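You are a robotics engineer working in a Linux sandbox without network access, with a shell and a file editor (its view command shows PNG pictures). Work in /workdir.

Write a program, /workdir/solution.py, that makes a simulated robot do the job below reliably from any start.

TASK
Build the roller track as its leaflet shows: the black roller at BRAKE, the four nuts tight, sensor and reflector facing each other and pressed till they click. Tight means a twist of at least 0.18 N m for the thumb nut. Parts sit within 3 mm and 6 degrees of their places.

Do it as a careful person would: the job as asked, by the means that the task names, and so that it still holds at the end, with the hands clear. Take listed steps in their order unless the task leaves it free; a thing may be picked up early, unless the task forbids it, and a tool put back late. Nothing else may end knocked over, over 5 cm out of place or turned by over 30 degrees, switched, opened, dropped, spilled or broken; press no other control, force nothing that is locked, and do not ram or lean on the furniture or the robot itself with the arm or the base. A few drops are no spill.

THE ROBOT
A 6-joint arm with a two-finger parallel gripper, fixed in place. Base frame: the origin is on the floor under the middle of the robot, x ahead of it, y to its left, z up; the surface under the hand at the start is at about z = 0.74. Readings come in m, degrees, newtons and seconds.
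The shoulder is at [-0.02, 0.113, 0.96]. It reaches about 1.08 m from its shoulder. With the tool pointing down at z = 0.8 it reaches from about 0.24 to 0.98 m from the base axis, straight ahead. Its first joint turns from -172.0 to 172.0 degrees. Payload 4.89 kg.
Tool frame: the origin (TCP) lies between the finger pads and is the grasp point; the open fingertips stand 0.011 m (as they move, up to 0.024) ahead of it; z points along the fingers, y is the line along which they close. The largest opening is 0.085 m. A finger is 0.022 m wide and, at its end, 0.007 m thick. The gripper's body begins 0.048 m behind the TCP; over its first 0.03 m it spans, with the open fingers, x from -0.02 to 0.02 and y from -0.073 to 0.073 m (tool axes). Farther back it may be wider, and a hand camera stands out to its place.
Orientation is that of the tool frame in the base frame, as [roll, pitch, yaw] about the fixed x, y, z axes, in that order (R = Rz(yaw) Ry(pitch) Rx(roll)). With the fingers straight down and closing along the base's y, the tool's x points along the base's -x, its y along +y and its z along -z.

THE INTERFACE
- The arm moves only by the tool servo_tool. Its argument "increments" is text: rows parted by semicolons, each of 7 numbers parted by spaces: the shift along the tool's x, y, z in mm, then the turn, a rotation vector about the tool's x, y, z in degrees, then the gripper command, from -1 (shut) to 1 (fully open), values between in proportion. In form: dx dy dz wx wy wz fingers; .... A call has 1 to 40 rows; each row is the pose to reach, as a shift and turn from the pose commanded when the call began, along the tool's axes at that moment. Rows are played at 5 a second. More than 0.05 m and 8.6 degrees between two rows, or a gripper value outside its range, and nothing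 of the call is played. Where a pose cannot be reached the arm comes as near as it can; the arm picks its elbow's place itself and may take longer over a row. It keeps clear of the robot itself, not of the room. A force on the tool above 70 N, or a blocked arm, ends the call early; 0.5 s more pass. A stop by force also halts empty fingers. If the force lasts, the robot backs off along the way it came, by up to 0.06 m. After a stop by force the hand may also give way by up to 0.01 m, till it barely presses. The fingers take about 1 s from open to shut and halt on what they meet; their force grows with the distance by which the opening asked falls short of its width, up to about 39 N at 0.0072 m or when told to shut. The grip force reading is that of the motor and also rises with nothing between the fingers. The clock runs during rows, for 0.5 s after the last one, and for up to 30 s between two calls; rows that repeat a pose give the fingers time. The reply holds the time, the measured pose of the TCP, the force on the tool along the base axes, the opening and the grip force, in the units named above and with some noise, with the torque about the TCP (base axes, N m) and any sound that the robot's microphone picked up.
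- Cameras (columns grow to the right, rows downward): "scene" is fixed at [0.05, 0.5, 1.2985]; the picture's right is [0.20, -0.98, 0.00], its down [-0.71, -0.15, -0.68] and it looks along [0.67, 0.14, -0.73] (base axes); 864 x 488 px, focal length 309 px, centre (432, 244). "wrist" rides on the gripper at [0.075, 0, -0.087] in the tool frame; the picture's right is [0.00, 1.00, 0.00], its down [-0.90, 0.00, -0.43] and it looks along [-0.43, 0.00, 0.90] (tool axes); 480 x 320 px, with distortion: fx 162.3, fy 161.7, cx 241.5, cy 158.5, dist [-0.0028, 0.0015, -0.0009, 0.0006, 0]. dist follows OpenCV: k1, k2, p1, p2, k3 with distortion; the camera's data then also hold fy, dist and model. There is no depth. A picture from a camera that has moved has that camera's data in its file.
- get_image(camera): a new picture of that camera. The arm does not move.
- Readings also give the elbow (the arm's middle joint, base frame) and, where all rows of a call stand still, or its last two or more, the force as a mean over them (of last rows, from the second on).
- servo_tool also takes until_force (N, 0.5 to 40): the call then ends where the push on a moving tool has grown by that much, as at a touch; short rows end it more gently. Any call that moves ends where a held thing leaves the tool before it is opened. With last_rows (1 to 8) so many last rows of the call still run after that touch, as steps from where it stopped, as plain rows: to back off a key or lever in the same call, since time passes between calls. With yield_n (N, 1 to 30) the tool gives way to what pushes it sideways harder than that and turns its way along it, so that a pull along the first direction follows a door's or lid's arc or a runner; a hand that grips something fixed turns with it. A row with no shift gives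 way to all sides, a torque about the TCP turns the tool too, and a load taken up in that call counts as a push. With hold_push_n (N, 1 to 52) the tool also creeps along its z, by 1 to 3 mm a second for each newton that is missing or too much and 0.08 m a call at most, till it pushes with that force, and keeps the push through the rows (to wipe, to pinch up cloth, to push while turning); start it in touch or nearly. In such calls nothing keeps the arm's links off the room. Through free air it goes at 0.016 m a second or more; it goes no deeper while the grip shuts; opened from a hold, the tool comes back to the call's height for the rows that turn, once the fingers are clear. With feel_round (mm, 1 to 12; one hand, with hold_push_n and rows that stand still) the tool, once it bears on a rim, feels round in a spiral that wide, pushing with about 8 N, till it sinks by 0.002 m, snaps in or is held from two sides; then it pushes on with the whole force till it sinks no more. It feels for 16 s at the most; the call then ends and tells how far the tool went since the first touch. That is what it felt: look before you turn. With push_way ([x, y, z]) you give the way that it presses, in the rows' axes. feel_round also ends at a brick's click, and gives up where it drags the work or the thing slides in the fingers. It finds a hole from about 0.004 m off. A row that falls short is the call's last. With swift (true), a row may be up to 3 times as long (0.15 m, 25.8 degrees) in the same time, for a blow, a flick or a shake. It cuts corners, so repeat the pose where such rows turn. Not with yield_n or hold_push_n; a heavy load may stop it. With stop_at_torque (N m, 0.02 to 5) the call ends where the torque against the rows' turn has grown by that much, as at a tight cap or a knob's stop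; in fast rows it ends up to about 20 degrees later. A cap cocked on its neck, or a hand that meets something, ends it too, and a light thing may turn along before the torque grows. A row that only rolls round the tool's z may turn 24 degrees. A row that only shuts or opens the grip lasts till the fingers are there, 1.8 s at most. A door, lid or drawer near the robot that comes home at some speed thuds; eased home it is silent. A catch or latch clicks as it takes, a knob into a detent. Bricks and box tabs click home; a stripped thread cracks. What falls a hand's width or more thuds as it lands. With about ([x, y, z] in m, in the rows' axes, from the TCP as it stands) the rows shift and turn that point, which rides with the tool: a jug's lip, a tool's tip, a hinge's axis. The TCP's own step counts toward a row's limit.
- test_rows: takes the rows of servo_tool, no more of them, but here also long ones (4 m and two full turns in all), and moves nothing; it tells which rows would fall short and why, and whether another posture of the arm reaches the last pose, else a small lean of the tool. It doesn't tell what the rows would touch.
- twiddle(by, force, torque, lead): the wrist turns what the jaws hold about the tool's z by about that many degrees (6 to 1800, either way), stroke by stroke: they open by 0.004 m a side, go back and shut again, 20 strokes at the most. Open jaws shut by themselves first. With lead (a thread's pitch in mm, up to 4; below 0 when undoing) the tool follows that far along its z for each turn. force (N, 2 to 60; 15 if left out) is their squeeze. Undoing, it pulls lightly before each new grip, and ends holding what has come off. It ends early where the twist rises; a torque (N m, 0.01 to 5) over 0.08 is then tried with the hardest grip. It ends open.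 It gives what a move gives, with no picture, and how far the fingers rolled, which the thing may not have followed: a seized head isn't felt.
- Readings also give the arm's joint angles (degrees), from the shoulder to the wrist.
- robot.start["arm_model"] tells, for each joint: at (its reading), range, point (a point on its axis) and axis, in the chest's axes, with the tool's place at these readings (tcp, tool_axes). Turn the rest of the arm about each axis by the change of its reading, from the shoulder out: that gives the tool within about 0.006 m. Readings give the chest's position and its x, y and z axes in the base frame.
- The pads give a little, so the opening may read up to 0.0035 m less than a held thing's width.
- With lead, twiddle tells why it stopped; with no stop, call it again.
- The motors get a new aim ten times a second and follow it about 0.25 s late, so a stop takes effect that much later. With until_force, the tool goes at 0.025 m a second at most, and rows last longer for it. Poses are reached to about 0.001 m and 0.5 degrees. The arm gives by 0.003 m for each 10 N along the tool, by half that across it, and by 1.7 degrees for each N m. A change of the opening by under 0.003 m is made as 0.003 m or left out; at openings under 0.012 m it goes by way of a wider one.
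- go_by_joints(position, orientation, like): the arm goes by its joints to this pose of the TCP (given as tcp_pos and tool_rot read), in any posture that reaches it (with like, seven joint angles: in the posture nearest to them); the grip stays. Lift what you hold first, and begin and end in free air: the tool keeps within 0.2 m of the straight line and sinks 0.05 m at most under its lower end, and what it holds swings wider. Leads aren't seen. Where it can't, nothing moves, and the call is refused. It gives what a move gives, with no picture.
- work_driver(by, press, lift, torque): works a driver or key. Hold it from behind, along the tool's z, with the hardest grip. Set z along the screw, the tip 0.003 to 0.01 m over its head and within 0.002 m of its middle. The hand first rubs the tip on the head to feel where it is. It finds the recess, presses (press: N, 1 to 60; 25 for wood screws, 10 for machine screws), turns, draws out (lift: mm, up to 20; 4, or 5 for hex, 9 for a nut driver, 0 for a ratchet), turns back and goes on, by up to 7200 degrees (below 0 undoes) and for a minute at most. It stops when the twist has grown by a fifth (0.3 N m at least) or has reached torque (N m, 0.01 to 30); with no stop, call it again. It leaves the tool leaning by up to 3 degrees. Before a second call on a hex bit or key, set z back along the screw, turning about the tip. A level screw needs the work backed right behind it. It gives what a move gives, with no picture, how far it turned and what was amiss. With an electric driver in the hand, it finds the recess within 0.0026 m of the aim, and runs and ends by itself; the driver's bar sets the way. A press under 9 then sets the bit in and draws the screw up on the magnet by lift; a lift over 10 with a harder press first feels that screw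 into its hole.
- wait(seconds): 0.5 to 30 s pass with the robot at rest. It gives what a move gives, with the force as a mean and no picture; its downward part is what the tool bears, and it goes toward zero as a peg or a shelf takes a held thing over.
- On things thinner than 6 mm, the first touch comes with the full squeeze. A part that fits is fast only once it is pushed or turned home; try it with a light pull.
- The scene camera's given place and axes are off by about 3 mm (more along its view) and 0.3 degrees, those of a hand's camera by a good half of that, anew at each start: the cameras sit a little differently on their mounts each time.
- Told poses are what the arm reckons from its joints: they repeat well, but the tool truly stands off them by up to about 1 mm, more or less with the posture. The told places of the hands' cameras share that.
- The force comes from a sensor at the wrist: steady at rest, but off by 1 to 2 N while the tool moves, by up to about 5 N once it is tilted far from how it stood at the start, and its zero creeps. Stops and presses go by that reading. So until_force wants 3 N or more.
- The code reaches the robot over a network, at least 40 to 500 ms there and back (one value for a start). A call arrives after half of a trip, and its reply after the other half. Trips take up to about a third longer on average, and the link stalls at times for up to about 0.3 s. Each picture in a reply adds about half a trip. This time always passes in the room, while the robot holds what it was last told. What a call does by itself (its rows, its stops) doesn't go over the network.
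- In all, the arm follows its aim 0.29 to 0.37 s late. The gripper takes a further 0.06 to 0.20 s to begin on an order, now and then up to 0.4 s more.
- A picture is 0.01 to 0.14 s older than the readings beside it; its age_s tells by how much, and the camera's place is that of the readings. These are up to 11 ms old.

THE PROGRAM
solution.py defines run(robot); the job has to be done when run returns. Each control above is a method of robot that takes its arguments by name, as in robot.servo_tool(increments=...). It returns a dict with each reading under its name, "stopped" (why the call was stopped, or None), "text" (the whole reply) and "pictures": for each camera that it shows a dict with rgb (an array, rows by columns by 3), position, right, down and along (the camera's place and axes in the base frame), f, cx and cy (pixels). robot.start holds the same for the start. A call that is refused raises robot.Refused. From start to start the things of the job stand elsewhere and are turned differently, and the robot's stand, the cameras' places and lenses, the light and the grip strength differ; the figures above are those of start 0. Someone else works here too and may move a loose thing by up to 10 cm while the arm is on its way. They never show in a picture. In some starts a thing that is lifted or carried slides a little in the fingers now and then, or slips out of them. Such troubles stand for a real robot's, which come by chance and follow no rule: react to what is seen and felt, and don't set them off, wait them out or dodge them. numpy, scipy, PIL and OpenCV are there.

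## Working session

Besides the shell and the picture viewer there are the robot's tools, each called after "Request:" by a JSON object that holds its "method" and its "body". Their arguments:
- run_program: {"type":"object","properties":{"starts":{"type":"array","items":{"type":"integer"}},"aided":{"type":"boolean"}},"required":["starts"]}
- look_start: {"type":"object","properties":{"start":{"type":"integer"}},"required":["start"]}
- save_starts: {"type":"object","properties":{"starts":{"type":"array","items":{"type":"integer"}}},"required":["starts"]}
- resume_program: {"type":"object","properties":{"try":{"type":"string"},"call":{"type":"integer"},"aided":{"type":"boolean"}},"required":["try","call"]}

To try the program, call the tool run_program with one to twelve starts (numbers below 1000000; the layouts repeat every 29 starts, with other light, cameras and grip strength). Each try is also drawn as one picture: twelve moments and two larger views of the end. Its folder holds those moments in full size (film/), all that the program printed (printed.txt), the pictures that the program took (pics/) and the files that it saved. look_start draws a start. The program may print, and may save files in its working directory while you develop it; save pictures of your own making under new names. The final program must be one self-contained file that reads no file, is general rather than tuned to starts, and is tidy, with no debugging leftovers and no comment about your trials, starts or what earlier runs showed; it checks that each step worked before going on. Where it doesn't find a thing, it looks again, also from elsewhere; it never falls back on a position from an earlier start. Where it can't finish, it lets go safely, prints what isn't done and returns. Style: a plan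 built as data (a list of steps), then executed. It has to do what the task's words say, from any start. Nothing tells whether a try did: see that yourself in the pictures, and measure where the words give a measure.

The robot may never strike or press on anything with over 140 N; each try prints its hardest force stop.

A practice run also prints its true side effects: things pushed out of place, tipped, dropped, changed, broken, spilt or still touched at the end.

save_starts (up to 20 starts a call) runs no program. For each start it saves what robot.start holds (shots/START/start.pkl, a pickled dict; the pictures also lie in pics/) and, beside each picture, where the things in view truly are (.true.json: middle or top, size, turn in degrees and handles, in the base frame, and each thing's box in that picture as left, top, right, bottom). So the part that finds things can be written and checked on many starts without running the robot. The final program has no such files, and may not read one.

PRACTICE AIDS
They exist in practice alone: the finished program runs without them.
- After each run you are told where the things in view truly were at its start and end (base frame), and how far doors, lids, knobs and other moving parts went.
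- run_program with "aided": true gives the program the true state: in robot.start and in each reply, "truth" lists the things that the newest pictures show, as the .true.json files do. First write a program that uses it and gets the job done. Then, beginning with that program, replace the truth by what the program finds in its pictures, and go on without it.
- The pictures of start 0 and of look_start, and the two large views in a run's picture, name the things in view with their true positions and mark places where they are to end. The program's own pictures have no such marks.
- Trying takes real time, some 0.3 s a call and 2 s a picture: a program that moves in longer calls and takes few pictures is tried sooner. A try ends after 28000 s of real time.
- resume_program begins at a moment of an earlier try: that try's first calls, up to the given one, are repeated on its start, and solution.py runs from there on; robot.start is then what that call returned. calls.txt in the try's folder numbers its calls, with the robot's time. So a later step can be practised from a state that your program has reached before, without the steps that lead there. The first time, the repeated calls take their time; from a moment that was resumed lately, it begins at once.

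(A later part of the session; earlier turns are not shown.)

```bash
cd /workdir; ls; wc -l src/*.py; cat dev/build.py; cat dev/h_dropr.py
```

```text
dev
pics
runs
shots
solution.py
src
start0
  180 src/a_geom.py
  215 src/b_parts.py
  351 src/c_see.py
  117 src/d_arm.py
  138 src/e_bench.py
  573 src/f_job.py
   70 src/z_debug.py
 1644 total
import glob,sys
A=sys.argv[1:]; final=A==['final']; hook=[a[1:] for a in A if a[0]=='@']; A=[a for a in A if a[0]!='@']
s=''.join(open(f).read() for f in sorted(glob.glob('/workdir/src/[a-y]_*.py')))
if final: s=''.join(l for l in s.splitlines(True) if not l.rstrip().endswith('#D')).rstrip()+'\n'
else:
    s+=open('/workdir/src/z_debug.py').read()
    if A: s=s.replace('ONLY = None','ONLY = '+repr(A))
    if hook: s=s.replace('HOOK = None','HOOK = '+repr(''.join(open(f'/workdir/dev/h_{h}.py').read() for h in hook)))
compile(s,'solution.py','exec'); open('/workdir/solution.py','w').write(s); print(len(s.splitlines()),'lines')
# fetch a roller, drop it on the way, and go on
import random
def drop_test(self, seat, k):
    arm, bench = self.arm, self.bench
    if DBG.get("dropped") is seat: return
    place = self.fetch(seat); DBG["dropped"] = seat
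    goal = bench.frame * place * bench.held.pose.inv
    up = [p + max(bench.table + 118 + 45.7 - p.p[2], 0) * Z for p in (arm.pose, goal)]
    a = arm.path(arm.pose, arm.drawn_in(up[0]), 35); poses = (a + arm.path(a[-1], arm.drawn_in(up[1]), 35))
    n = len(a) + k; poses = poses[:n + 3]
    rows = [[*(arm.pose.inv * p).six, (0 if i < n - 2 else 44) / 42.5 - 1] for i, p in enumerate(poses)]
    arm.note(arm.robot.servo_tool(increments="; ".join(" ".join(f"{v:.3f}" for v in r) for r in rows)))
    arm.opening = 44; arm.play([arm.pose] * 4); bench.held = None
    self.recover()
    log("DROP", k, DBG["calls"], [(np.round(bench.front.inv(1000 * np.array(x["centre"]))), x["tilt"]) for x in DBG["truth"] if "roller" in x["name"] and "leaf" not in x["name"] and "crad" not in x["name"] and abs(x["centre"][2] - 0.761) > 0.0015 and abs(x["centre"][2] - 0.787) > 0.0015])
_plan0 = plan
def plan():
    P = _plan0(); out = P[:4]; random.seed(int(time.time()))
    for s in P[4:11]:
        out += [("drop", drop_test, s[2], random.choice([0, 1, 1, 2, 2, 3])), s]
    return out
```

```bash
cd /workdir; cat src/f_job.py
```

```text
# ---------------------------------------------------------------------------------------------
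# Building
# ---------------------------------------------------------------------------------------------

RETRIES = 5


@dataclass(eq=False)
class Seat:
    kind: Kind
    pose: Pose          # in the frame's axes
    entry: float        # how far above its seat the part first meets the frame
    catch: float = 0.0  # how far above its seat it rests till it is fastened


class Builder:
    HOVER = 70

    def __init__(self, robot):
        self.arm = Arm(robot)
        self.bench = Bench(self.arm)
        self.outlooks = cycle((swing, y, distance) for swing in (0, 45, -45)
                              for y, distance in ((-70, 420), (-250, 340), (50, 340)))
        self.taken_at = None    # the tool's pose where it took the held part
        self.begun = None       # the seat for which a part was last taken
        self.awkward = []       # places where a part couldn't be got at
        self.balked = []        # the tool's poses at grasps that came to nothing

    # Getting about

    def travel(self, goal):
        """Up, across and down. Wide turns are made away from the leaflet."""
        arm, bench = self.arm, self.bench
        change = np.linalg.norm((arm.pose.inv * goal).six.reshape(2, 3), axis=1)
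        stops = []
        if np.hypot(*(goal.p - arm.pose.p)[:2]) > 25 or change[1] > 20:
            hang = FINGERTIP + (0 if bench.held is None else 22)
            stops = [pose + max(bench.table + 118 + hang - pose.p[2], 0) * Z for pose in (arm.pose, goal)]
            if change[1] > 35:
                stops[1:1] = [pose + bench.front.R[:, 1] * min(-40 - bench.front.inv(pose.p)[1], 0) for pose in stops]
        arm.move(*stops, goal)

    def look_at(self, target, distance, azimuth=None, tilt=0):
        """Goes where the target shows in the middle of the picture, as far as the arm reaches."""
        azimuth = heading(self.arm.shoulder - target) if azimuth is None else azimuth
        pose = self.arm.drawn_in(self.bench.facing(target, azimuth, distance, tilt))
        while self.bench.clearance(pose, self.arm.opening, self.bench.obstacles()) < 20:
            pose = self.arm.drawn_in(pose + 15 * Z)
        self.travel(pose)

    # The frame

    def find_frame(self):
        arm, bench = self.arm, self.bench
        foot, ahead = np.r_[arm.shoulder[:2], bench.table], heading(arm.pose.p - arm.shoulder)
        for swing in (0, 40, 0, -40, -80, -20, 30, 80):
            target = foot + turn(Z, ahead + swing) @ (720, 0, 0)
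            for _ in range(2):
                arm.move(bench.facing(target, heading(foot - target), 520, 8))
                view = bench.picture()
                guess = frame_guess(view, bench.table)
                if guess is None:
                    break
                target = guess.p
            else:
                parts = [Thing(seat.kind, place) for seat, place in bench.mounted.items()]
                fits = [fit([view], FRAME, guess * half, ON_TABLE, reaches=(5, 4, 3, 3, 2, 2), attached=parts)
                        for half in spins(Z, (0, 180))]
                pose, agreement, _ = max(fits, key=lambda found: found[1])
                if agreement > 0.65:
                    bench.frame = pose
                    if bench.front is None:
                        bench.front = pose * Pose(R=turn(Z, 0 if pose.R[:, 1] @ (pose.p - foot) > 0 else 180))
                        bench.fixtures.append(Thing(LEAFLET, bench.front))
                    return
        raise Trouble("the frame isn't to be seen")

    def calibrate(self):
        """Looks at the frame from several sides, which shows how the camera sits on the hand."""
        bench, views = self.bench, []
        for swing, distance, tilt in ((0, 400, 20), (-85, 250, 0), (-35, 230, -15), (35, 240, 22), (85, 250, 0)):
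            self.look_at(bench.front((0, -15, 45)), distance, bench.toward_robot() + swing, tilt)
            views.append(bench.picture())
            views[-1].mask_hand(views[-1].tool, self.arm.width, 8)
        pose, agreement, mount = fit(views, FRAME, bench.frame, (9, 9, 0.2, 0.04, 0.04, 3), mount=bench.mount,
                                     reaches=(6, 5, 4, 3, 2, 2, 1.5, 1.5))
        if agreement < 0.7:
            raise Trouble("the pictures of the frame don't agree")
        bench.mount, bench.table = mount, pose.p[2]
        bench.frame = Pose(pose.p, turn(Z, heading(pose.R[:, 0])))

    def survey(self):
        """Looks over the table, each time from elsewhere."""
        swing, y, distance = next(self.outlooks)
        for x in (-330, 0, 330):
            self.look_at(self.bench.front((x, y, 0)), distance, self.bench.toward_robot() + swing, 10)
            self.bench.observe()

    def take_stock(self):
        """The first survey, at which the rollers still lie in their cradles."""
        self.survey()
        for thing in self.bench.loose:
            thing.sure = thing.kind in ROLLERS

    def draw_frame_near(self):
        """Slides the frame toward the robot if a stud or peg is out of the upright hand's reach."""
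        arm, bench = self.arm, self.bench
        inward = unit((arm.shoulder - bench.frame.p) * (1, 1, 0))
        farthest = [(x, y, STUD_TOP + 45) for x, y in STUDS] + [(PEG_X, y, PEG_TOP + 60) for y in (-PEG_Y, PEG_Y)]
        excess = max(arm.posture(Pose(p, down(0)))[0] for p in bench.frame(farthest)) - arm.STRETCH
        if excess < -6:
            return
        bar = Pose(bench.frame((0, 0, 33)), down(bench.toward_robot()))
        arm.opening = 45
        self.travel(bar + 90 * Z)
        if arm.touch(bar, step=5):
            raise Trouble("the hand met something over the frame's middle bar")
        arm.fingers(0)
        if abs(arm.width - 21) > 4:
            raise Trouble("the fingers missed the frame's middle bar")
        arm.through(arm.pose + min(excess + 14, 47) * inward, step=3)
        bench.frame = bench.frame + (arm.pose.p - bar.p) * (1, 1, 0)
        self.let_go(45)
        self.look_at(bench.frame((0, 0, 45)), 260)
        if not bench.measure_frame(bench.picture()):
            raise Trouble("the frame isn't where it was drawn")

    # Finding a part

    def setbacks(self, thing):
        return sum(np.linalg.norm(thing.pose.p - place) < 20 for place in self.awkward)

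    def effort(self, thing):
        """Near and clear finds go first. Before them go a stray roller, which may lie in the others' way,
        and one that takes a leaning hand and so a roomy slot."""
        stray = thing.kind in ROLLERS and not thing.sure
        remote = thing.kind is BLUE_ROLLER and self.arm.posture(Pose(thing.pose.p, down(0)))[0] > self.arm.STRETCH + 35
        distance = 0 if remote else np.linalg.norm(thing.pose.p - self.bench.frame.p)
        return 1000 * self.setbacks(thing) - 700 * stray + distance - 400 * thing.score

    def look_anew(self, thing):
        """Forgets what lies round a part that can't be got at, and looks there again."""
        bench = self.bench
        self.awkward.append(thing.pose.p)
        self.look_at(thing.pose.p, 210, bench.toward_robot() + 35 * (len(self.awkward) % 3 - 1))
        for known in (bench.loose, bench.fixtures):
            known[:] = [other for other in known
                        if other.kind is LEAFLET or np.linalg.norm(other.pose.p - thing.pose.p) > 80]
        bench.observe()

    def find(self, kind):
        """A loose part of this kind, seen from near by."""
        bench = self.bench
        for _ in range(7):
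            known = [thing for thing in bench.loose if thing.kind is kind]
            if not known:
                self.survey()
                continue
            thing = min(known, key=self.effort)
            if not thing.sure and kind in ROLLERS:
                self.locate(thing)
            elif not thing.sure and len(kind.rests) > 1:
                self.study(thing)
            if thing in bench.loose:
                return thing
        raise Trouble(f"no {kind.name} is to be seen")

    def locate(self, roller):
        """Measures a stray roller from several sides; it may lie on top of something."""
        bench, views = self.bench, []
        self.arm.opening = 85
        for swing in (0, 55, -55):
            self.look_at(roller.pose.p, 230, bench.toward_robot() + swing)
            views.append(bench.picture() if views else bench.observe())
            if roller not in bench.loose:
                return
        others = [thing for thing in bench.loose if 0 < np.linalg.norm(thing.pose.p - roller.pose.p) < 120]
        roller.pose, roller.score = perch(views, roller, others + [Thing(TRACK, bench.frame)])
        roller.seen_from, roller.sure = 150, True
        if roller.score < 0.4 or roller.pose.p[2] < bench.table + 12:
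            bench.loose.remove(roller)

    def study(self, thing):
        """Looks at a part from several sides till it is clear how it lies."""
        arm, bench, views, spots = self.arm, self.bench, [], []
        lengthwise = heading(thing.pose.R[:, 2 if abs(thing.pose.R[2, 2]) < 0.5 else 0])
        outward = heading(thing.pose.p - arm.shoulder)
        sides = [lengthwise + swing for swing in (35, 215, -35, 145) if abs(wrap(lengthwise + swing - outward)) > 32]
        arm.opening = 70
        if thing.seen_from > 260:
            bench.loose.remove(thing)
        for azimuth in sides:
            self.look_at(thing.pose.p, 185, azimuth, -18)
            views.append(bench.observe())
            if thing not in bench.loose:
                return
            spots.append([*thing.pose.p[:2], bench.table])
            if len(views) > 1:
                best, second = attitudes(views, thing, np.mean(spots, 0))
                if best.score > second.score + 35:
                    break
        thing.pose, thing.sure = best.pose, True

    def stations(self, kind):
        """The ways in which a part can lie on a patch of bare table before the frame."""
        bench = self.bench
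        self.look_at(bench.front((0, -200, 0)), 380, bench.toward_robot(), 15)
        view = bench.observe()
        spots = bench.front([(x, y, 0) for x, y in product(range(-260, 261, 20), range(-300, -130, 20))])

        def merit(spot):
            room = min(thing.kind.shape.distance(thing.pose.inv([spot + 20 * Z])) for thing in bench.obstacles())
            return 600 * bareness(view, spot) + room - 0.1 * np.linalg.norm(spot - bench.front((0, -220, 0)))

        spot = np.r_[max(spots, key=merit)[:2], bench.table]
        return [Pose(spot, turn(Z, yaw)) * rest for rest in kind.rests for yaw in range(0, 360, 30)]

    def slide_clear(self, thing):
        """Slides a hemmed-in part to where it has more room, under the shut fingertips."""
        arm, bench, shape = self.arm, self.bench, thing.kind.shape
        self.look_at(thing.pose.p, 260, bench.toward_robot())
        view, obstacles = bench.observe(), bench.obstacles(but=thing)

        def room(shift):
            return min(shape.gap(thing.pose + shift, other.kind.shape, other.pose) for other in obstacles)

        shifts = [turn(Z, way) @ (length, 0, 0) for way, length in product(range(0, 360, 30), (20, 35, 50))]
        if thing.kind in ROLLERS:       # lengthwise only, or it would roll away
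            shifts = [length * unit(thing.pose.R[:, 1] * (1, 1, 0)) for length in (-95, -50, 50, 95)]
        shifts = [shift for shift in shifts if min(room(shift / 2), room(shift)) > min(room(0) - 2, 3)]
        if thing not in bench.loose or not shifts:
            return
        shift = max(shifts, key=lambda s: min(room(s), 50) + 80 * bareness(view, np.r_[thing.pose.p[:2], bench.table] + s))
        top = np.r_[thing.pose.p[:2], thing.pose(shape.skeleton)[:, 2].max() + FINGERTIP]
        costs = {tool: max(self.hold_cost(tool + s, 0, obstacles) for s in (0, shift))
                 for tool in [Pose(top, down(azimuth)) for azimuth in range(0, 360, 15)]}
        tool = min(costs, key=costs.get)
        if costs[tool] < np.inf:
            self.touch_top(thing, tool)
            arm.through(arm.pose + shift, step=2.5, hold_push_n=8)
            arm.move(arm.pose + 10 * Z, arm.pose + self.HOVER * Z, step=10)

    def roll_over(self, rail):
        """Rolls a rail off its side: the shut fingertips press just inside its edge and draw outward."""
        arm, bench, costs = self.arm, self.bench, {}
        obstacles = bench.obstacles(but=rail)
        for half, x, azimuth in product(spins(Z, (0, 180)), (0, -40, 40), (90, -90)):
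            way = [rail.pose * half * Pose((x, y, z + FINGERTIP), down(azimuth)) for y, z in ((15.8, 8), (29, 5))]
            costs[tuple(way)] = max(self.hold_cost(tool, 0, obstacles) for tool in way) + abs(x) / 4
        start, end = min(costs, key=costs.get)
        if costs[start, end] == np.inf:
            self.slide_clear(rail)
        else:
            self.touch_top(rail, start)
            arm.play([arm.pose + -2.2 * Z] * 3)
            arm.through(arm.pose + (end.p - start.p) * (1, 1, 0.2), step=1)
            arm.move(arm.pose + 10 * Z, arm.pose + self.HOVER * Z, step=10)
        bench.loose = [thing for thing in bench.loose if thing is not rail]
        self.look_at(rail.pose.p, 300, bench.toward_robot())
        bench.observe()

    def touch_top(self, thing, tool):
        """Sets the shut fingertips on a part's top."""
        self.arm.opening = 0
        self.travel(tool + 40 * Z)
        if self.arm.touch(tool + 8 * Z, step=4) or not self.arm.touch(tool + -5 * Z, force=4, step=1):
            self.balked.append(tool)
            raise Trouble(f"the fingertips don't find the top of the {thing.kind.name}")

    # Choosing grasps

    def hold_cost(self, tool, opening, obstacles):
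        """How tight and awkward it is to come and go with the tool in this pose."""
        poses = [tool * Pose(-back * Z) for back in (0, 22, self.HOVER)]
        balks = sum(np.abs((tool.inv * pose).six).max() < 5 for pose in self.balked)
        if balks > 1 or not self.arm.reaches(tool + 15 * Z, *poses[:2]):
            return np.inf
        room = min(self.bench.clearance(pose, opening, obstacles) for pose in poses)
        stretch, roll = self.arm.posture(tool + 15 * Z)
        cost = 60 * (balks + (stretch > self.arm.STRETCH - 5)) + 4 * max(4 - room, 0) + abs(roll - 20) / 30
        return np.inf if room < 0.5 else cost

    def route(self, thing, seat, stations=()):
        """The cheapest way to the seat, as (pose, grasp) for each taking and each putting. If no
        grasp fits both ends, the part is put down at stations on the way."""
        kind, obstacles = thing.kind, self.bench.obstacles(but=thing)
        seats = [self.bench.frame * seat.pose * symmetry for symmetry in kind.symmetries]
        grasps = kind.grasps + (kind.turning if stations else [])
        queue, done, order = [], set(), count()

        def offer(cost, chain, poses, grasps):
            for pose, grasp in product(poses, grasps):
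                lean = angle(pose.R @ grasp.tool.R[:, 2], -Z)
                if lean < 58:
                    heappush(queue, (cost + grasp.cost + lean * lean / 150, next(order), False, chain + [(pose, grasp)]))

        offer(0, [], [thing.pose * symmetry for symmetry in kind.symmetries], grasps)
        while queue:
            cost, _, checked, chain = heappop(queue)
            (pose, grasp), holding = chain[-1], len(chain) % 2
            state = id(grasp if holding else pose)
            if state in done or cost == np.inf:
                continue
            if not checked:
                opening = min(grasp.width + (RELEASE if pose in seats else 2 * kind.margin), 85)
                heappush(queue, (cost + self.hold_cost(pose * grasp.tool, opening, obstacles), next(order), True, chain))
                continue
            done.add(state)
            if pose in seats:
                return chain
            if holding:
                offer(cost, chain, seats if grasp in kind.grasps else [], [grasp])
                offer(cost + 40, chain, stations, [grasp])
            else:
                offer(cost, chain, [pose], grasps)
        return None

    # Taking and putting

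    def take(self, thing, pose, grasp):
        """Picks the part up, if it is still there; tells whether it was."""
        arm, bench, name = self.arm, self.bench, thing.kind.name
        relative = thing.pose.inv * pose * grasp.tool
        arm.opening = min(grasp.width + 2 * thing.kind.margin, 85)
        for _ in range(3):
            aim = thing.pose * relative
            self.travel(aim * Pose(-self.HOVER * Z))
            view = bench.observe()
            if thing not in bench.loose:
                self.balked.append(aim)
                return False
            if np.abs((aim.inv * thing.pose * relative).six).max() < 6:
                break
        if thing.kind is RAIL and not hole_shows(view, thing.pose):
            self.roll_over(thing)
            return False
        aim = thing.pose * relative
        if not arm.reaches(aim):
            return False
        arm.move(aim * Pose(-45 * Z), step=10)
        if arm.touch(aim * Pose(-12 * Z), step=4) or arm.touch(aim):
            self.awkward.append(thing.pose.p)
            self.balked.append(aim)
            raise Trouble(f"the fingers met something at the {name}")
        arm.fingers(0)
        bench.loose.remove(thing)
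        if not -7 < arm.width - grasp.width < 3:
            self.balked.append(aim)
            arm.fingers(max(grasp.width, arm.width) + 2 * thing.kind.margin)
            raise Trouble(f"the fingers missed the {name}")
        bench.held, bench.grasp, self.taken_at = Thing(thing.kind, grasp.tool.inv), grasp, aim
        bench.fixtures += bench.cradle_under(thing)
        arm.move(aim + 20 * Z, aim * Pose(-30 * Z) + 20 * Z, step=8)
        self.look_in_hand()
        return True

    def look_in_hand(self):
        bench = self.bench
        view = bench.picture()
        if not bench.measure_held(view):
            raise Trouble(f"the {bench.held.kind.name} sits badly in the fingers")
        return view

    def hover(self, place, height):
        """Brings the held part over a place in the frame's axes, and returns the tool's pose there."""
        bench = self.bench
        for _ in range(4):
            aim = bench.frame * place * bench.held.pose.inv
            self.travel(aim + height * Z)
            if not bench.measure_frame(self.look_in_hand()):
                raise Trouble("the frame isn't where it was")
            better = bench.frame * place * bench.held.pose.inv
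            if not self.arm.reaches(better + -8 * Z):
                raise Trouble(f"the {bench.held.kind.name} has slid too far in the fingers")
            if np.abs((aim.inv * better).six).max() < 2.5:
                break
        return better

    def let_go(self, opening):
        arm = self.arm
        arm.fingers(opening)
        self.bench.held = None
        arm.move(arm.pose * Pose(-25 * Z), arm.pose * Pose(-self.HOVER * Z), step=10)

    def put_down(self, pose):
        """Sets the held part down on the table."""
        arm, bench, kind = self.arm, self.bench, self.bench.held.kind
        self.travel(pose * bench.held.pose.inv + 25 * Z)
        self.look_in_hand()
        aim = pose * bench.held.pose.inv
        arm.move(aim + 12 * Z, step=5)
        arm.touch(aim + -8 * Z, force=4, step=1)
        self.let_go(arm.width + 2 * kind.margin)
        bench.loose.append(Thing(kind, pose, score=2.0, seen_from=250))     # so that it is the next one taken

    def insert(self, seat, place):
        """Lowers the held part into its seat. Where it sticks, it is lifted and measured anew."""
        arm = self.arm
        for attempt in range(3):
            aim = self.hover(place, seat.entry + 16)
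            rest = aim.p[2] + seat.catch
            for height in (9, 5.5, 3):
                arm.move(aim + (seat.entry + height) * Z, step=3)
            arm.sink(aim + (seat.catch - 2.5) * Z)
            stuck_at = np.inf
            while rest + 3 < arm.pose.p[2] < stuck_at - 3 and (attempt or seat.kind not in ROLLERS):
                stuck_at = arm.pose.p[2]
                arm.feel_round()
                arm.sink(arm.pose + (rest - 2.5 - arm.pose.p[2]) * Z)
            if arm.pose.p[2] < rest + 3:
                return
            arm.move(arm.pose + (aim.p[2] + seat.entry + 16 - arm.pose.p[2]) * Z, step=3)
        raise Trouble(f"the {seat.kind.name} doesn't go home")

    # The steps of the leaflet

    def check(self, seat, lift=0.0, glance=True):
        """Whether the part is in its seat, or so far above it. A glance needs no move."""
        bench, place = self.bench, seat.pose + lift * Z
        bench.mounted[seat] = place
        for swing in (None, 0, 60) if glance else (0, 60):
            if swing is not None:
                self.arm.opening = 85
                self.look_at(bench.frame(place.p), 210, bench.toward_robot() + swing)
            view = bench.picture()
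            if bench.measure_frame(view) and bench.shows(view, seat, place):
                return True
        del bench.mounted[seat]
        return False

    def fetch(self, seat):
        """Gets a part into the hand, held as its seat needs it. Returns its place in the frame's axes."""
        for _ in range(8):
            thing = self.find(seat.kind)
            chain = self.route(thing, seat) or self.route(thing, seat, self.stations(seat.kind))
            if chain is None:
                if self.setbacks(thing) and not self.bench.cradled(thing):
                    self.slide_clear(thing)
                self.look_anew(thing)
            elif self.take(thing, *chain[0]):
                if len(chain) == 2:
                    return self.bench.frame.inv * chain[1][0]
                self.put_down(chain[1][0])
        raise Trouble(f"the {seat.kind.name} can't be got at")

    def mount(self, seat):
        arm = self.arm
        if self.begun is seat and self.check(seat, seat.catch, glance=False):
            return
        place = self.fetch(seat)
        self.begun, arm.snapped = seat, False
        self.insert(seat, place)
        if seat.kind is NUT:
            arm.twiddle(420)
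        self.let_go(arm.width + RELEASE)
        if not self.check(seat, seat.catch):
            raise Trouble(f"the {seat.kind.name} isn't in its seat")

    def come_down(self, seat, opening, height):
        """Lowers the empty hand over a seat till its fingertips are at this height or touch."""
        arm, bench = self.arm, self.bench
        place = Pose([*seat.pose.p[:2], height + FINGERTIP], bench.frame.R.T @ down(bench.toward_robot()))
        self.travel(bench.frame * place + 50 * Z)
        if not bench.measure_frame(bench.picture()):
            raise Trouble("the frame isn't where it was")
        arm.fingers(opening)
        for above in (24, 18):
            arm.move(bench.frame * place + above * Z, step=8)
        return arm.touch(bench.frame * place, step=1.5)

    def tighten(self, seat):
        arm = self.arm
        if self.come_down(seat, 38, RAIL_TOP + 3.5):
            raise Trouble("the fingers met something at the nut")
        for _ in range(6):
            stopped = arm.twiddle(1800)
            if stopped:
                break
        self.let_go(44)
        if "torque asked" not in (stopped or ""):
            raise Trouble(stopped or "the nut doesn't get tight")
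        if not self.check(seat):
            raise Trouble("the nut is tight, but not down on the rail")

    def press(self, seat):
        """Presses on the part's top with shut fingers, harder and harder till it clicks."""
        arm = self.arm
        if not self.come_down(seat, 0, seat.pose.p[2] + 18):
            raise Trouble(f"the fingers don't find the {seat.kind.name}")
        touched, free, depth = arm.pose, arm.reply["force"][2], 0
        while not arm.snapped and arm.reply["force"][2] - free < 45 and depth < 20:
            arm.play([arm.pose + -shift * Z for shift in (0.7, 1.4, 2, 2)])
            depth += 2
        arm.play([arm.pose + shift * Z for shift in np.linspace(0, depth + 4, 5)])
        arm.move(touched + 8 * Z, step=4)
        self.let_go(40)
        if not arm.snapped:
            raise Trouble(f"the {seat.kind.name} doesn't click")
        if not self.check(seat):
            raise Trouble(f"the {seat.kind.name} isn't down on its bracket")

    def withdraw(self):
        self.arm.opening = 85
        self.look_at(self.bench.front((0, -60, 45)), 380, self.bench.toward_robot())

    # When something goes wrong

    def back_off(self):
        """Gets the hand clear and empty; a held part goes back to where it lay."""
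        arm, bench = self.arm, self.bench
        arm.play([arm.pose])
        if arm.width < 5:
            bench.held = None
        if bench.held:
            arm.move(arm.pose + 50 * Z, step=8)
            self.travel(self.taken_at + 35 * Z)
            arm.touch(self.taken_at, force=4, step=1.5)
            self.let_go(arm.width + 2 * bench.held.kind.margin)
        else:
            self.let_go(max(arm.opening, arm.width + RELEASE))

    def recover(self):
        """Backs off, and looks what has become of the parts and the frame."""
        arm, bench = self.arm, self.bench
        self.back_off()
        if bench.front is None:
            return
        arm.opening = 85
        self.look_at(np.r_[arm.pose.p[:2], bench.table], 330)
        bench.observe()
        self.look_at(bench.frame((0, 0, 45)), 330, bench.toward_robot())
        if not bench.measure_frame(bench.picture()):
            self.find_frame()


def plan():
    """The steps in the leaflet's order: a name, what does it, and at which seat."""
    steps = [("find the frame", Builder.find_frame), ("calibrate the camera", Builder.calibrate),
             ("find the parts", Builder.take_stock), ("bring the frame within reach", Builder.draw_frame_near)]
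    for i, x in enumerate(SLOTS):
        name, kind = (f"blue roller {i}", BLUE_ROLLER) if i else ("black roller at BRAKE", BLACK_ROLLER)
        steps.append((f"lay in the {name}", Builder.mount, Seat(kind, Pose((x, 0, 46.7)), 17)))
    for i, y in enumerate((60, -60), 1):
        steps.append((f"put on guide rail {i}", Builder.mount, Seat(RAIL, Pose((-8, y, 68)), 28)))
    for i, (x, y) in enumerate(STUDS, 1):
        seat = Seat(NUT, Pose((x, y, RAIL_TOP + 7.4)), 12, catch=6)
        steps += [(f"start thumb nut {i}", Builder.mount, seat), (f"tighten thumb nut {i}", Builder.tighten, seat)]
    steps.append(("put on the end stop", Builder.mount, Seat(END_STOP, Pose((PIN_X, 0, 62)), 20)))
    for kind, y, yaw in ((REFLECTOR, PEG_Y, 180), (SENSOR, -PEG_Y, 0)):
        seat = Seat(kind, Pose((PEG_X, y, 82), turn(Z, yaw)), 14, catch=1.3)
        steps += [(f"put on the {kind.name}", Builder.mount, seat), (f"click the {kind.name} home", Builder.press, seat)]
    return steps + [("clear the hand", Builder.withdraw)]


def run(robot):
    builder, steps = Builder(robot), plan()

    def works(name, *actions):
        try:
            for action, *arguments in actions:
                action(builder, *arguments)
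        except (Trouble, robot.Refused) as trouble:
            print(f"{name}: {trouble}"[:80])
            return False
        return True

    for i, (name, *action) in enumerate(steps):
        log("==", name)  #D
        if not (works(name, action) or any(works(name, [Builder.recover], action) for _ in range(RETRIES))):
            works("let go", [Builder.back_off])
            print("Not done:", ", ".join(step[0] for step in steps[i:])[:60])
            return
    print("The roller track is built.")
```

```bash
cd /workdir/dev; python3 build.py @dropr; cat ../src/e_bench.py ../src/d_arm.py
```

```text
1644 lines
# ---------------------------------------------------------------------------------------------
# What stands where
# ---------------------------------------------------------------------------------------------

class Bench:
    """The frame, the parts on and round it, and the part in the hand, as last seen."""

    def __init__(self, arm):
        self.arm, self.mount, self.table = arm, Pose(), TABLE_HEIGHT
        self.camera = arm.pose.inv * View(arm.robot.start["pictures"]["wrist"]).told
        self.frame = None
        self.front = None       # the frame's first pose, with its y pointing away from the robot
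        self.loose, self.fixtures = [], []
        self.mounted = {}       # seat: pose in the frame's axes
        self.held = None        # its pose is in the tool's axes
        self.grasp = None       # how it was meant to be held

    def picture(self):
        view = View(self.arm.robot.get_image(camera="wrist")["pictures"]["wrist"], self.mount)
        view.tool = view.told * self.camera.inv
        view.mask_hand(view.tool, self.arm.width, 7 if self.front is None else 3)
        return view

    def facing(self, target, azimuth, distance, tilt=0):
        """The tool's pose that has the target in the middle of the picture."""
        R = down(azimuth) @ turn(Y, tilt)
        return Pose(target - R @ self.camera(distance * Z), R)

    def toward_robot(self):
        return heading(-self.front.R[:, 1])

    def on_frame(self, but=None):
        return [Thing(seat.kind, self.frame * pose) for seat, pose in self.mounted.items() if seat is not but]

    def in_hand(self, view):
        return [Thing(self.held.kind, view.tool * self.held.pose)] if self.held else []

    def cradled(self, thing):
        return thing.kind in ROLLERS and thing.pose.p[2] > self.table + 15 + CRADLE_HEIGHT / 2

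    def cradle_under(self, thing):
        """The slot that a roller lies in, unless one is known there already."""
        known = any(other.kind is CRADLE and np.linalg.norm(other.pose.p - thing.pose.p) < 45 for other in self.fixtures)
        return [Thing(CRADLE, thing.pose)] if self.cradled(thing) and not known else []

    def obstacles(self, but=None):
        things = [Thing(TRACK, self.frame)] + self.on_frame() + self.loose + self.fixtures
        return [thing for thing in things if thing is not but] + (self.cradle_under(but) if but else [])

    def clearance(self, tool, opening, obstacles):
        """How near the hand and the wrist come to an obstacle; the fingertips may all but touch the table."""
        hand, joint = hand_shape(round(opening)), self.arm.wrist(tool.p, tool.R[:, 2])[0]
        if tool(hand.skeleton)[:, 2].min() < self.table + 1.8:
            return 0.0
        least = joint[:, 2].min() - self.table - 65
        for thing in obstacles:
            shape = thing.kind.shape
            least = min(least, shape.gap(thing.pose, hand, tool), shape.distance(thing.pose.inv(joint)) - 65)
        return least

    def measure_frame(self, view):
        """Follows the frame, which can slide; tells whether it was found."""
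        close_fitting = [Thing(seat.kind, pose) for seat, pose in self.mounted.items() if seat.kind not in ROLLERS]
        others = [thing for thing in self.on_frame() if thing.kind in ROLLERS] + self.in_hand(view)
        guesses = [self.frame * Pose((x, y, 0)) for x, y in product((0, -4, 4), repeat=2)]
        pose, agreement = best_fit(view, TRACK, guesses, (5, 5, 0.1, 0.02, 0.02, 0.5), 0.7,
                                   others=others, attached=close_fitting)
        if agreement > 0.52:
            self.frame = Pose([*pose.p[:2], self.table], turn(Z, heading(pose.R[:, 0])))
        self.agreement = agreement  #D
        return agreement > 0.52

    def shows(self, view, seat, place):
        """Whether the picture has the seat's part at this place in the frame's axes."""
        kind, place = seat.kind, self.frame * place
        others = [Thing(TRACK, self.frame)] + self.on_frame(but=seat)
        pose, agreement, _ = fit([view], kind.shape, place, (2, 2, 2, 1, 1, 1), place, others=others)
        off = np.abs(((place + -Z).inv * pose).six)     # it can sit too high, but not too low
        log("  shows", round(agreement, 2), round(colour_share(view, kind, pose), 2), fmt((place.inv * pose).six))  #D
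        return agreement > 0.5 and colour_share(view, kind, pose) > 0.5 and np.all(off < (3, 3, 1 + seat.entry / 4.5, 4, 4, 4))

    def measure_held(self, view):
        """Measures how the part sits in the fingers, where it can slide and tip; tells whether it was found."""
        kind, pads = self.held.kind, view.tool * Pose(15 * Z)
        slips = sorted(product(range(-25, 26, 5), (0, -9, 9, -18, 18) if kind.play[4] else (0,)),
                       key=lambda slip: abs(slip[0]) + abs(slip[1]) / 2)
        guesses = [(view.tool * self.grasp.tool.inv).moved((x, 0, 0, 0, tip, 0), pads) for x, tip in slips]
        # Of a part held aslant for turning over, only the cross edges show.
        clarity, directions = (kind.clarity, 1.6) if self.grasp in kind.grasps else (0.75 * kind.clarity, 0.9)
        pose, agreement = best_fit(view, kind, guesses, kind.play, clarity, about=pads, directions=directions)
        self.held.pose = view.tool.inv * pose
        self.share, self.fitted = colour_share(view, kind, pose), agreement  #D
        if kind.faces and self.grasp in kind.grasps:
            meant, *flipped = [evidence(view, kind, pose * Pose(R=turn(axis, 180))) for axis in (0 * Z, X, Y, Z)]
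            if meant < max(flipped):
                return False
        return agreement > clarity - 0.27

    def follow(self, thing, view, covering, whole):
        """Measures a loose part anew, or forgets it if it is gone. A distant view counts for less."""
        kind, distance = thing.kind, np.linalg.norm(thing.pose.p - view.eye.p)
        others = covering + [other for other in self.loose
                             if other is not thing and np.linalg.norm(other.pose.p - thing.pose.p) < 90]
        size = np.ptp(kind.shape.corners[0], axis=0)
        slides = sorted(range(-36, 37, 6), key=abs)
        guesses = [thing.pose * Pose(s * (size == size.max())) for s in slides if abs(s) < 0.13 * size.max()]
        if kind in ROLLERS and distance < 220 and abs(thing.pose.inv(view.eye.p)[0]) < 30:
            # From right over a roller it shows whether it lies in its cradle or on the table.
            sight, rise = thing.pose.p - view.eye.p, -CRADLE_HEIGHT if self.cradled(thing) else CRADLE_HEIGHT
            guesses += [guess + sight * rise / sight[2] for guess in guesses]
        pose, agreement = best_fit(view, kind, guesses, ON_TABLE, 0.9, others)
        near = distance < 220 or distance / whole < 1.3 * thing.seen_from
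        if colour_share(view, kind, pose, others) < 0.25 or (near and agreement < 0.45):
            self.loose.remove(thing)
        elif near:
            thing.pose, thing.seen_from, thing.score = pose, distance / whole, agreement

    def observe(self):
        """Takes a picture and brings what is known of the loose parts up to date."""
        view = self.picture()
        covering = [Thing(TRACK, self.frame)] + self.on_frame() + self.in_hand(view)
        hidden = view.cover([thing.pose(c) for thing in covering for c in thing.kind.shape.corners], 2)
        for thing in list(self.loose):
            whole = visible(view, view.free & ~hidden, thing.kind, thing.pose)
            if whole > 0.5 and angle(thing.pose.p - view.eye.p, -Z) < 55:
                self.follow(thing, view, covering, whole)
        for kind in KINDS:
            hidden |= view.cover([thing.pose(c) for thing in self.loose for c in thing.kind.shape.corners], 2)
            self.loose += [thing for thing in detect(view, kind, self.table, hidden) if self.plausible(thing)]
        return view

    def plausible(self, thing):
        """Whether a find lies at arm's length, before the leaflet, and where nothing else does."""
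        x, y, _ = self.front.inv(thing.pose.p)
        return (np.hypot(*(thing.pose.p - self.arm.shoulder)[:2]) < 1150 and y < (130 if abs(x) < 215 else 260)
                and all(np.linalg.norm(thing.pose.p - other.pose.p) > 14 for other in self.loose))


# ---------------------------------------------------------------------------------------------
# Moving
# ---------------------------------------------------------------------------------------------

class Arm:
    """Moves the tool along straight lines, within the range of the elbow and the wrist."""

    WRIST, OFFSET, LINK = 242, 134, 100     # TCP to wrist centre, and on to the forearm's end
    STRETCH, ROLL = 812, 168                # the elbow stays short of straight
    TWIST = 0.27                            # N m; a nut counts as tight from 0.18 on

    def __init__(self, robot):
        self.robot, start = robot, robot.start
        self.shoulder = 1000 * np.add(start["chest position"], start["arm_model"]["point"][0])
        self.opening, self.snapped = 85.0, False
        self.note(start)

    def note(self, reply):
        self.reply, self.width = reply, 1000 * reply["grip_width"]
        self.pose = Pose(1000 * np.array(reply["tcp_pos"]),
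                         Rotation.from_euler("xyz", reply["tool_rot"], degrees=True).as_matrix())
        self.snapped |= "snap" in reply["text"] or "click" in reply["text"]
        return reply["stopped"]

    def wrist(self, p, z):
        """For a TCP and its z: the first wrist joint's two ends, and the second one's axis."""
        centre = p - self.WRIST * z
        out = centre - self.shoulder
        side = turn(Z, heading(out) - np.degrees(np.arcsin(min(self.OFFSET / np.hypot(*out[:2]), 1)))) @ Y
        axis = unit(np.cross(z, side))
        return centre - self.LINK * axis - np.outer((self.OFFSET, 0), side), axis

    def posture(self, pose):
        """How far the arm is stretched, and the last joint's angle."""
        x, z = pose.R[:, 0], pose.R[:, 2]
        ends, axis = self.wrist(pose.p, z)
        return np.linalg.norm(ends[0] - self.shoulder), np.degrees(np.arctan2(np.cross(x, axis) @ z, -axis @ x))

    def reaches(self, *poses):
        return all(220 < stretch < self.STRETCH and abs(roll) < self.ROLL for stretch, roll in map(self.posture, poses))

    def drawn_in(self, pose):
        """The pose, brought toward the shoulder as far as it takes to reach it."""
        for _ in range(3):
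            excess = max(self.posture(pose)[0] - self.STRETCH, 0)
            pose = pose + 1.05 * excess * unit((self.shoulder - pose.p) * (1, 1, 0))
        return pose

    def path(self, start, goal, step):
        """The poses of the rows. The last joint turns evenly, so it never passes its limits."""
        rolls = self.posture(start)[1], self.posture(goal)[1]

        def between(t):
            p, z = start.p + t * (goal.p - start.p), unit(start.R[:, 2] + t * (goal.R[:, 2] - start.R[:, 2]))
            x = turn(z, rolls[0] + t * (rolls[1] - rolls[0])) @ -self.wrist(p, z)[1]
            return Pose(p, np.c_[x, np.cross(z, x), z])

        rows = 1
        while rows < 200:
            poses = [between(k / rows) for k in range(1, rows)] + [goal]
            steps = np.array([(a.inv * b).six for a, b in zip([start] + poses, poses)])
            worst = np.max(np.linalg.norm(steps.reshape(-1, 2, 3), axis=2) / (step, 7.5))
            if worst <= 1:
                return [self.drawn_in(pose) for pose in poses]
            rows = max(rows + 1, int(rows * worst))
        raise Trouble("the arm has no smooth way there")

    def play(self, poses, **options):
        """Plays the poses as rows; tells why they were stopped, or None."""
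        for i in range(0, len(poses), 40):
            rows = [[*(self.pose.inv * pose).six, self.opening / 42.5 - 1] for pose in poses[i:i + 40]]
            text = "; ".join(" ".join(f"{value:.3f}" for value in row) for row in rows)
            if self.note(self.robot.servo_tool(increments=text, **options)):
                break
        return self.reply["stopped"]

    def through(self, *goals, step=35, **options):
        poses, goals = [], [self.drawn_in(goal) for goal in goals]
        for start, goal in zip([self.pose] + goals, goals):
            poses += self.path(start, goal, step)
        return self.play(poses + poses[-1:], **options)

    def move(self, *goals, **options):
        """A move on which nothing is to be met."""
        if self.through(*goals, **options):
            raise Trouble(self.reply["stopped"])
        if np.linalg.norm(self.pose.p - self.drawn_in(goals[-1]).p) > 15:
            raise Trouble("the arm didn't get where it was sent")

    def touch(self, goal, force=6, step=2):
        """Goes slowly toward the goal till the tool meets something; tells whether it did.
        The force reading wavers, so a touch has to come twice."""
        return all(self.through(goal, step=step, until_force=force) for _ in range(2))

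    def sink(self, goal):
        """Goes slowly down toward the goal for as long as the tool gets any lower."""
        height = np.inf
        while self.pose.p[2] < height - 1:
            height = self.pose.p[2]
            if not self.through(goal, step=1.5, until_force=6):
                return

    def fingers(self, opening):
        self.opening = float(np.clip(opening, 0, 85))
        self.play([self.pose])

    def feel_round(self):
        """Spirals round under a light push downward, till the held part sinks in."""
        self.play([self.pose] * 5, hold_push_n=12, feel_round=3, push_way=(-self.pose.R[2]).tolist())

    def twiddle(self, degrees):
        """Screws the nut between the fingers down; tells why it stopped, or None."""
        stopped = self.note(self.robot.twiddle(by=degrees, force=15, torque=self.TWIST, lead=1))
        self.opening = self.width
        return stopped
```

Request:
{"method": "run_program", "body": {"starts": [54,55,57,58], "aided": true}}

```text
start 54: the program ran to its end; ended at 722 s after 347 calls; force stops 0; side effects: rt roller was dropped, not set down; rt roller was dropped, not set down; rt roller was dropped, not set down; rt roller was dropped, not set down; picture: runs/043_start54/film.png
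truly, at the start (base frame, m): track frame middle [0.629, 0.53, 0.784], turned -46.0 degrees; black brake roller middle [0.338, 0.708, 0.761], turned -72.0 degrees; blue roller middle [0.301, 0.822, 0.761], turned -72.0 degrees; blue roller middle [0.319, 0.765, 0.761], turned -72.0 degrees; blue roller middle [0.356, 0.651, 0.761], turned -72.0 degrees; blue roller middle [0.815, 0.351, 0.761], turned -42.0 degrees; blue roller middle [0.86, 0.311, 0.761], turned -42.0 degrees; blue roller middle [0.905, 0.271, 0.761], turned -42.0 degrees; guide rail middle [0.493, 0.346, 0.748], turned -43.0 degrees; guide rail middle [0.514, 0.455, 0.748], turned -43.0 degrees; end stop middle [0.739, 0.094, 0.758], turned 88.0 degrees; thumb nut middle [0.238, 0.613, 0.747], turned -135.0 degrees; thumb nut middle [0.809, 0.024, 0.747], turned 142.0 degrees; thumb nut middle [0.386, 0.504, 0.747], turned -30.0 degrees; thumb nut middle [0.767, 0.228, 0.747], turned 126.0 degrees; light sensor middle [0.673, 0.262, 0.751], turned 167.0 degrees
truly, at the end (base frame, m): track frame middle [0.629, 0.53, 0.784], turned -46.0 degrees; black brake roller middle [0.528, 0.635, 0.787], turned -46.0 degrees; blue roller middle [0.688, 0.471, 0.787], turned -46.0 degrees; blue roller middle [0.72, 0.438, 0.787], turned 134.0 degrees; blue roller middle [0.624, 0.537, 0.787], turned -46.0 degrees; blue roller middle [0.559, 0.602, 0.787], turned -46.0 degrees; blue roller middle [0.592, 0.569, 0.787], turned -46.0 degrees; blue roller middle [0.656, 0.504, 0.787], turned -46.0 degrees; guide rail middle [0.493, 0.346, 0.748], turned -43.0 degrees; guide rail middle [0.52, 0.451, 0.748], turned -43.0 degrees; end stop middle [0.739, 0.094, 0.758], turned 88.0 degrees; thumb nut middle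 [0.238, 0.613, 0.747], turned -135.0 degrees; thumb nut middle [0.809, 0.024, 0.747], turned 142.0 degrees; thumb nut middle [0.386, 0.503, 0.747], turned -30.0 degrees; thumb nut middle [0.767, 0.228, 0.747], turned 126.0 degrees; light sensor middle [0.673, 0.262, 0.751], turned 167.0 degrees
The roller track is built.

start 55: the program ran to its end; ended at 942 s after 418 calls; force stops 0; side effects: rt roller was dropped, not set down; rt roller was dropped, not set down; rt roller was dropped, not set down; rt roller was dropped, not set down; rt roller was dropped, not set down; picture: runs/043_start55/film.png
truly, at the start (base frame, m): track frame middle [0.652, 0.528, 0.784], turned -45.0 degrees; black brake roller middle [0.429, 0.834, 0.761], turned -24.0 degrees; blue roller middle [0.32, 0.883, 0.761], turned -24.0 degrees; blue roller middle [0.374, 0.858, 0.761], turned -24.0 degrees; blue roller middle [0.483, 0.809, 0.761], turned -24.0 degrees; blue roller middle [0.82, 0.373, 0.761], turned -47.0 degrees; blue roller middle [0.861, 0.329, 0.761], turned -47.0 degrees; blue roller middle [0.901, 0.285, 0.761], turned -47.0 degrees; guide rail middle [0.529, 0.3, 0.748], turned -48.0 degrees; guide rail middle [0.507, 0.45, 0.748], turned -46.0 degrees; end stop middle [0.967, 0.175, 0.758], turned -106.0 degrees; thumb nut middle [0.297, 0.617, 0.747], turned 27.0 degrees; thumb nut middle [0.721, 0.15, 0.747], turned 42.0 degrees; thumb nut middle [0.395, 0.492, 0.747], turned -160.0 degrees; thumb nut middle [0.726, 0.289, 0.747], turned 26.0 degrees; light sensor middle [0.65, 0.296, 0.751], turned -117.0 degrees
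truly, at the end (base frame, m): track frame middle [0.652, 0.528, 0.784], turned -45.0 degrees; black brake roller middle [0.549, 0.631, 0.787], turned -45.0 degrees; blue roller middle [0.367, 0.825, 0.761], turned -30.0 degrees; blue roller middle [0.711, 0.468, 0.787], turned -45.0 degrees; blue roller middle [0.582, 0.599, 0.787], turned -45.0 degrees; guide rail middle [0.529, 0.3, 0.748], turned -48.0 degrees; guide rail middle [0.507, 0.45, 0.748], turned -46.0 degrees; end stop middle [0.967, 0.175, 0.758], turned -106.0 degrees; thumb nut middle [0.297, 0.617, 0.747], turned 27.0 degrees; thumb nut middle [0.395, 0.492, 0.747], turned -160.0 degrees; roller cradle middle [0.409, 0.838, 0.75], turned -29.0 degrees; side bolts carton middle [0.624, 1.013, 0.77], turned -48.0 degrees; axle clips carton middle [0.513, 1.135, 0.765], turned -41.0 degrees
lay in the blue roller 6: the fingers missed the blue roller
lay in the blue roller 6: the fingers missed the blue roller
lay in the blue roller 6: the fingers missed the blue roller
lay in the blue roller 6: the fingers missed the blue roller
lay in the blue roller 6: the fingers missed the blue roller
lay in the blue roller 6: the fingers missed the blue roller
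Not done: lay in the blue roller 6

start 57: the program ran to its end; ended at 3129 s after 1338 calls; force stops 0; side effects: none; picture: runs/043_start57/film.png
truly, at the start (base frame, m): track frame middle [0.669, 0.536, 0.784], turned -52.0 degrees; black brake roller middle [0.488, 0.8, 0.761], turned -21.0 degrees; blue roller middle [0.376, 0.843, 0.761], turned -21.0 degrees; blue roller middle [0.432, 0.822, 0.761], turned -21.0 degrees; blue roller middle [0.544, 0.778, 0.761], turned -21.0 degrees; blue roller middle [0.912, 0.365, 0.761], turned -56.0 degrees; blue roller middle [0.946, 0.316, 0.761], turned -56.0 degrees; blue roller middle [0.98, 0.266, 0.761], turned -56.0 degrees; guide rail middle [0.543, 0.387, 0.748], turned 132.0 degrees; guide rail middle [0.562, 0.428, 0.748], turned -46.0 degrees; end stop middle [0.68, 0.226, 0.758], turned -167.0 degrees; thumb nut middle [0.32, 0.656, 0.747], turned -156.0 degrees; thumb nut middle [0.846, 0.112, 0.747], turned 132.0 degrees; thumb nut middle [0.388, 0.671, 0.747], turned -75.0 degrees; thumb nut middle [0.859, 0.207, 0.747], turned 59.0 degrees; light sensor middle [0.798, 0.295, 0.751], turned -109.0 degrees
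truly, at the end (base frame, m): track frame middle [0.669, 0.536, 0.784], turned -52.0 degrees; black brake roller middle [0.578, 0.649, 0.787], turned -52.0 degrees; blue roller middle [0.721, 0.47, 0.787], turned 128.0 degrees; blue roller middle [0.665, 0.542, 0.787], turned -51.0 degrees; blue roller middle [0.607, 0.615, 0.787], turned -52.0 degrees; blue roller middle [0.693, 0.506, 0.787], turned 128.0 degrees; blue roller middle [1.05, 0.414, 0.755], turned -89.0 degrees; blue roller middle [0.636, 0.577, 0.787], turned -52.0 degrees; guide rail middle [0.543, 0.387, 0.748], turned 132.0 degrees; guide rail middle [0.562, 0.428, 0.748], turned -46.0 degrees; end stop middle [0.68, 0.226, 0.758], turned -167.0 degrees; thumb nut middle [0.32, 0.656, 0.747], turned -156.0 degrees; thumb nut middle [0.846, 0.112, 0.747], turned 132.0 degrees; thumb nut middle [0.388, 0.671, 0.747], turned -75.0 degrees; thumb nut middle [0.859, 0.207, 0.747], turned 59.0 degrees; light sensor middle [0.798, 0.295, 0.751], turned -109.0 degrees
lay in the blue roller 2: the blue roller sits badly in the fingers
lay in the blue roller 2: the blue roller sits badly in the fingers
drop: the blue roller can't be got at
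drop: the blue roller can't be got at
drop: the blue roller can't be got at
drop: the blue roller can't be got at
drop: the blue roller can't be got at
drop: the blue roller can't be got at
Not done: drop, lay in the blue roller 6

start 58: the program ran to its end; ended at 877 s after 357 calls; force stops 0; side effects: none; picture: runs/043_start58/film.png
truly, at the start (base frame, m): track frame middle [0.537, 0.594, 0.784], turned -45.0 degrees; black brake roller middle [0.337, 0.845, 0.761], turned -32.0 degrees; blue roller middle [0.235, 0.909, 0.761], turned -32.0 degrees; blue roller middle [0.286, 0.877, 0.761], turned -32.0 degrees; blue roller middle [0.388, 0.813, 0.761], turned -32.0 degrees; blue roller middle [0.722, 0.424, 0.761], turned -40.0 degrees; blue roller middle [0.769, 0.386, 0.761], turned -40.0 degrees; blue roller middle [0.815, 0.347, 0.761], turned -40.0 degrees; guide rail middle [0.375, 0.417, 0.748], turned -43.0 degrees; guide rail middle [0.456, 0.478, 0.748], turned -42.0 degrees; end stop middle [0.603, 0.167, 0.758], turned -47.0 degrees; thumb nut middle [0.179, 0.547, 0.747], turned -147.0 degrees; thumb nut middle [0.631, 0.126, 0.747], turned 108.0 degrees; thumb nut middle [0.31, 0.631, 0.747], turned -115.0 degrees; thumb nut middle [0.735, 0.276, 0.747], turned 18.0 degrees; light sensor middle [0.584, 0.337, 0.751], turned -131.0 degrees
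truly, at the end (base frame, m): track frame middle [0.537, 0.594, 0.784], turned -45.0 degrees; black brake roller middle [0.434, 0.699, 0.787], turned -45.0 degrees; blue roller middle [0.629, 0.502, 0.787], turned -46.0 degrees; blue roller middle [0.564, 0.567, 0.787], turned 135.0 degrees; blue roller middle [0.5, 0.634, 0.787], turned -45.0 degrees; blue roller middle [0.468, 0.666, 0.787], turned -45.0 degrees; blue roller middle [0.532, 0.601, 0.787], turned -45.0 degrees; blue roller middle [0.596, 0.536, 0.787], turned -45.0 degrees; guide rail middle [0.375, 0.417, 0.748], turned -43.0 degrees; guide rail middle [0.456, 0.478, 0.748], turned -42.0 degrees; end stop middle [0.603, 0.167, 0.758], turned -47.0 degrees; thumb nut middle [0.179, 0.547, 0.747], turned -147.0 degrees; thumb nut middle [0.31, 0.631, 0.747], turned -115.0 degrees; thumb nut middle [0.735, 0.276, 0.747], turned 18.0 degrees; light sensor middle [0.584, 0.337, 0.751], turned -131.0 degrees; reflector middle [0.651, 0.243, 0.75], turned -55.0 degrees
The roller track is built.
```

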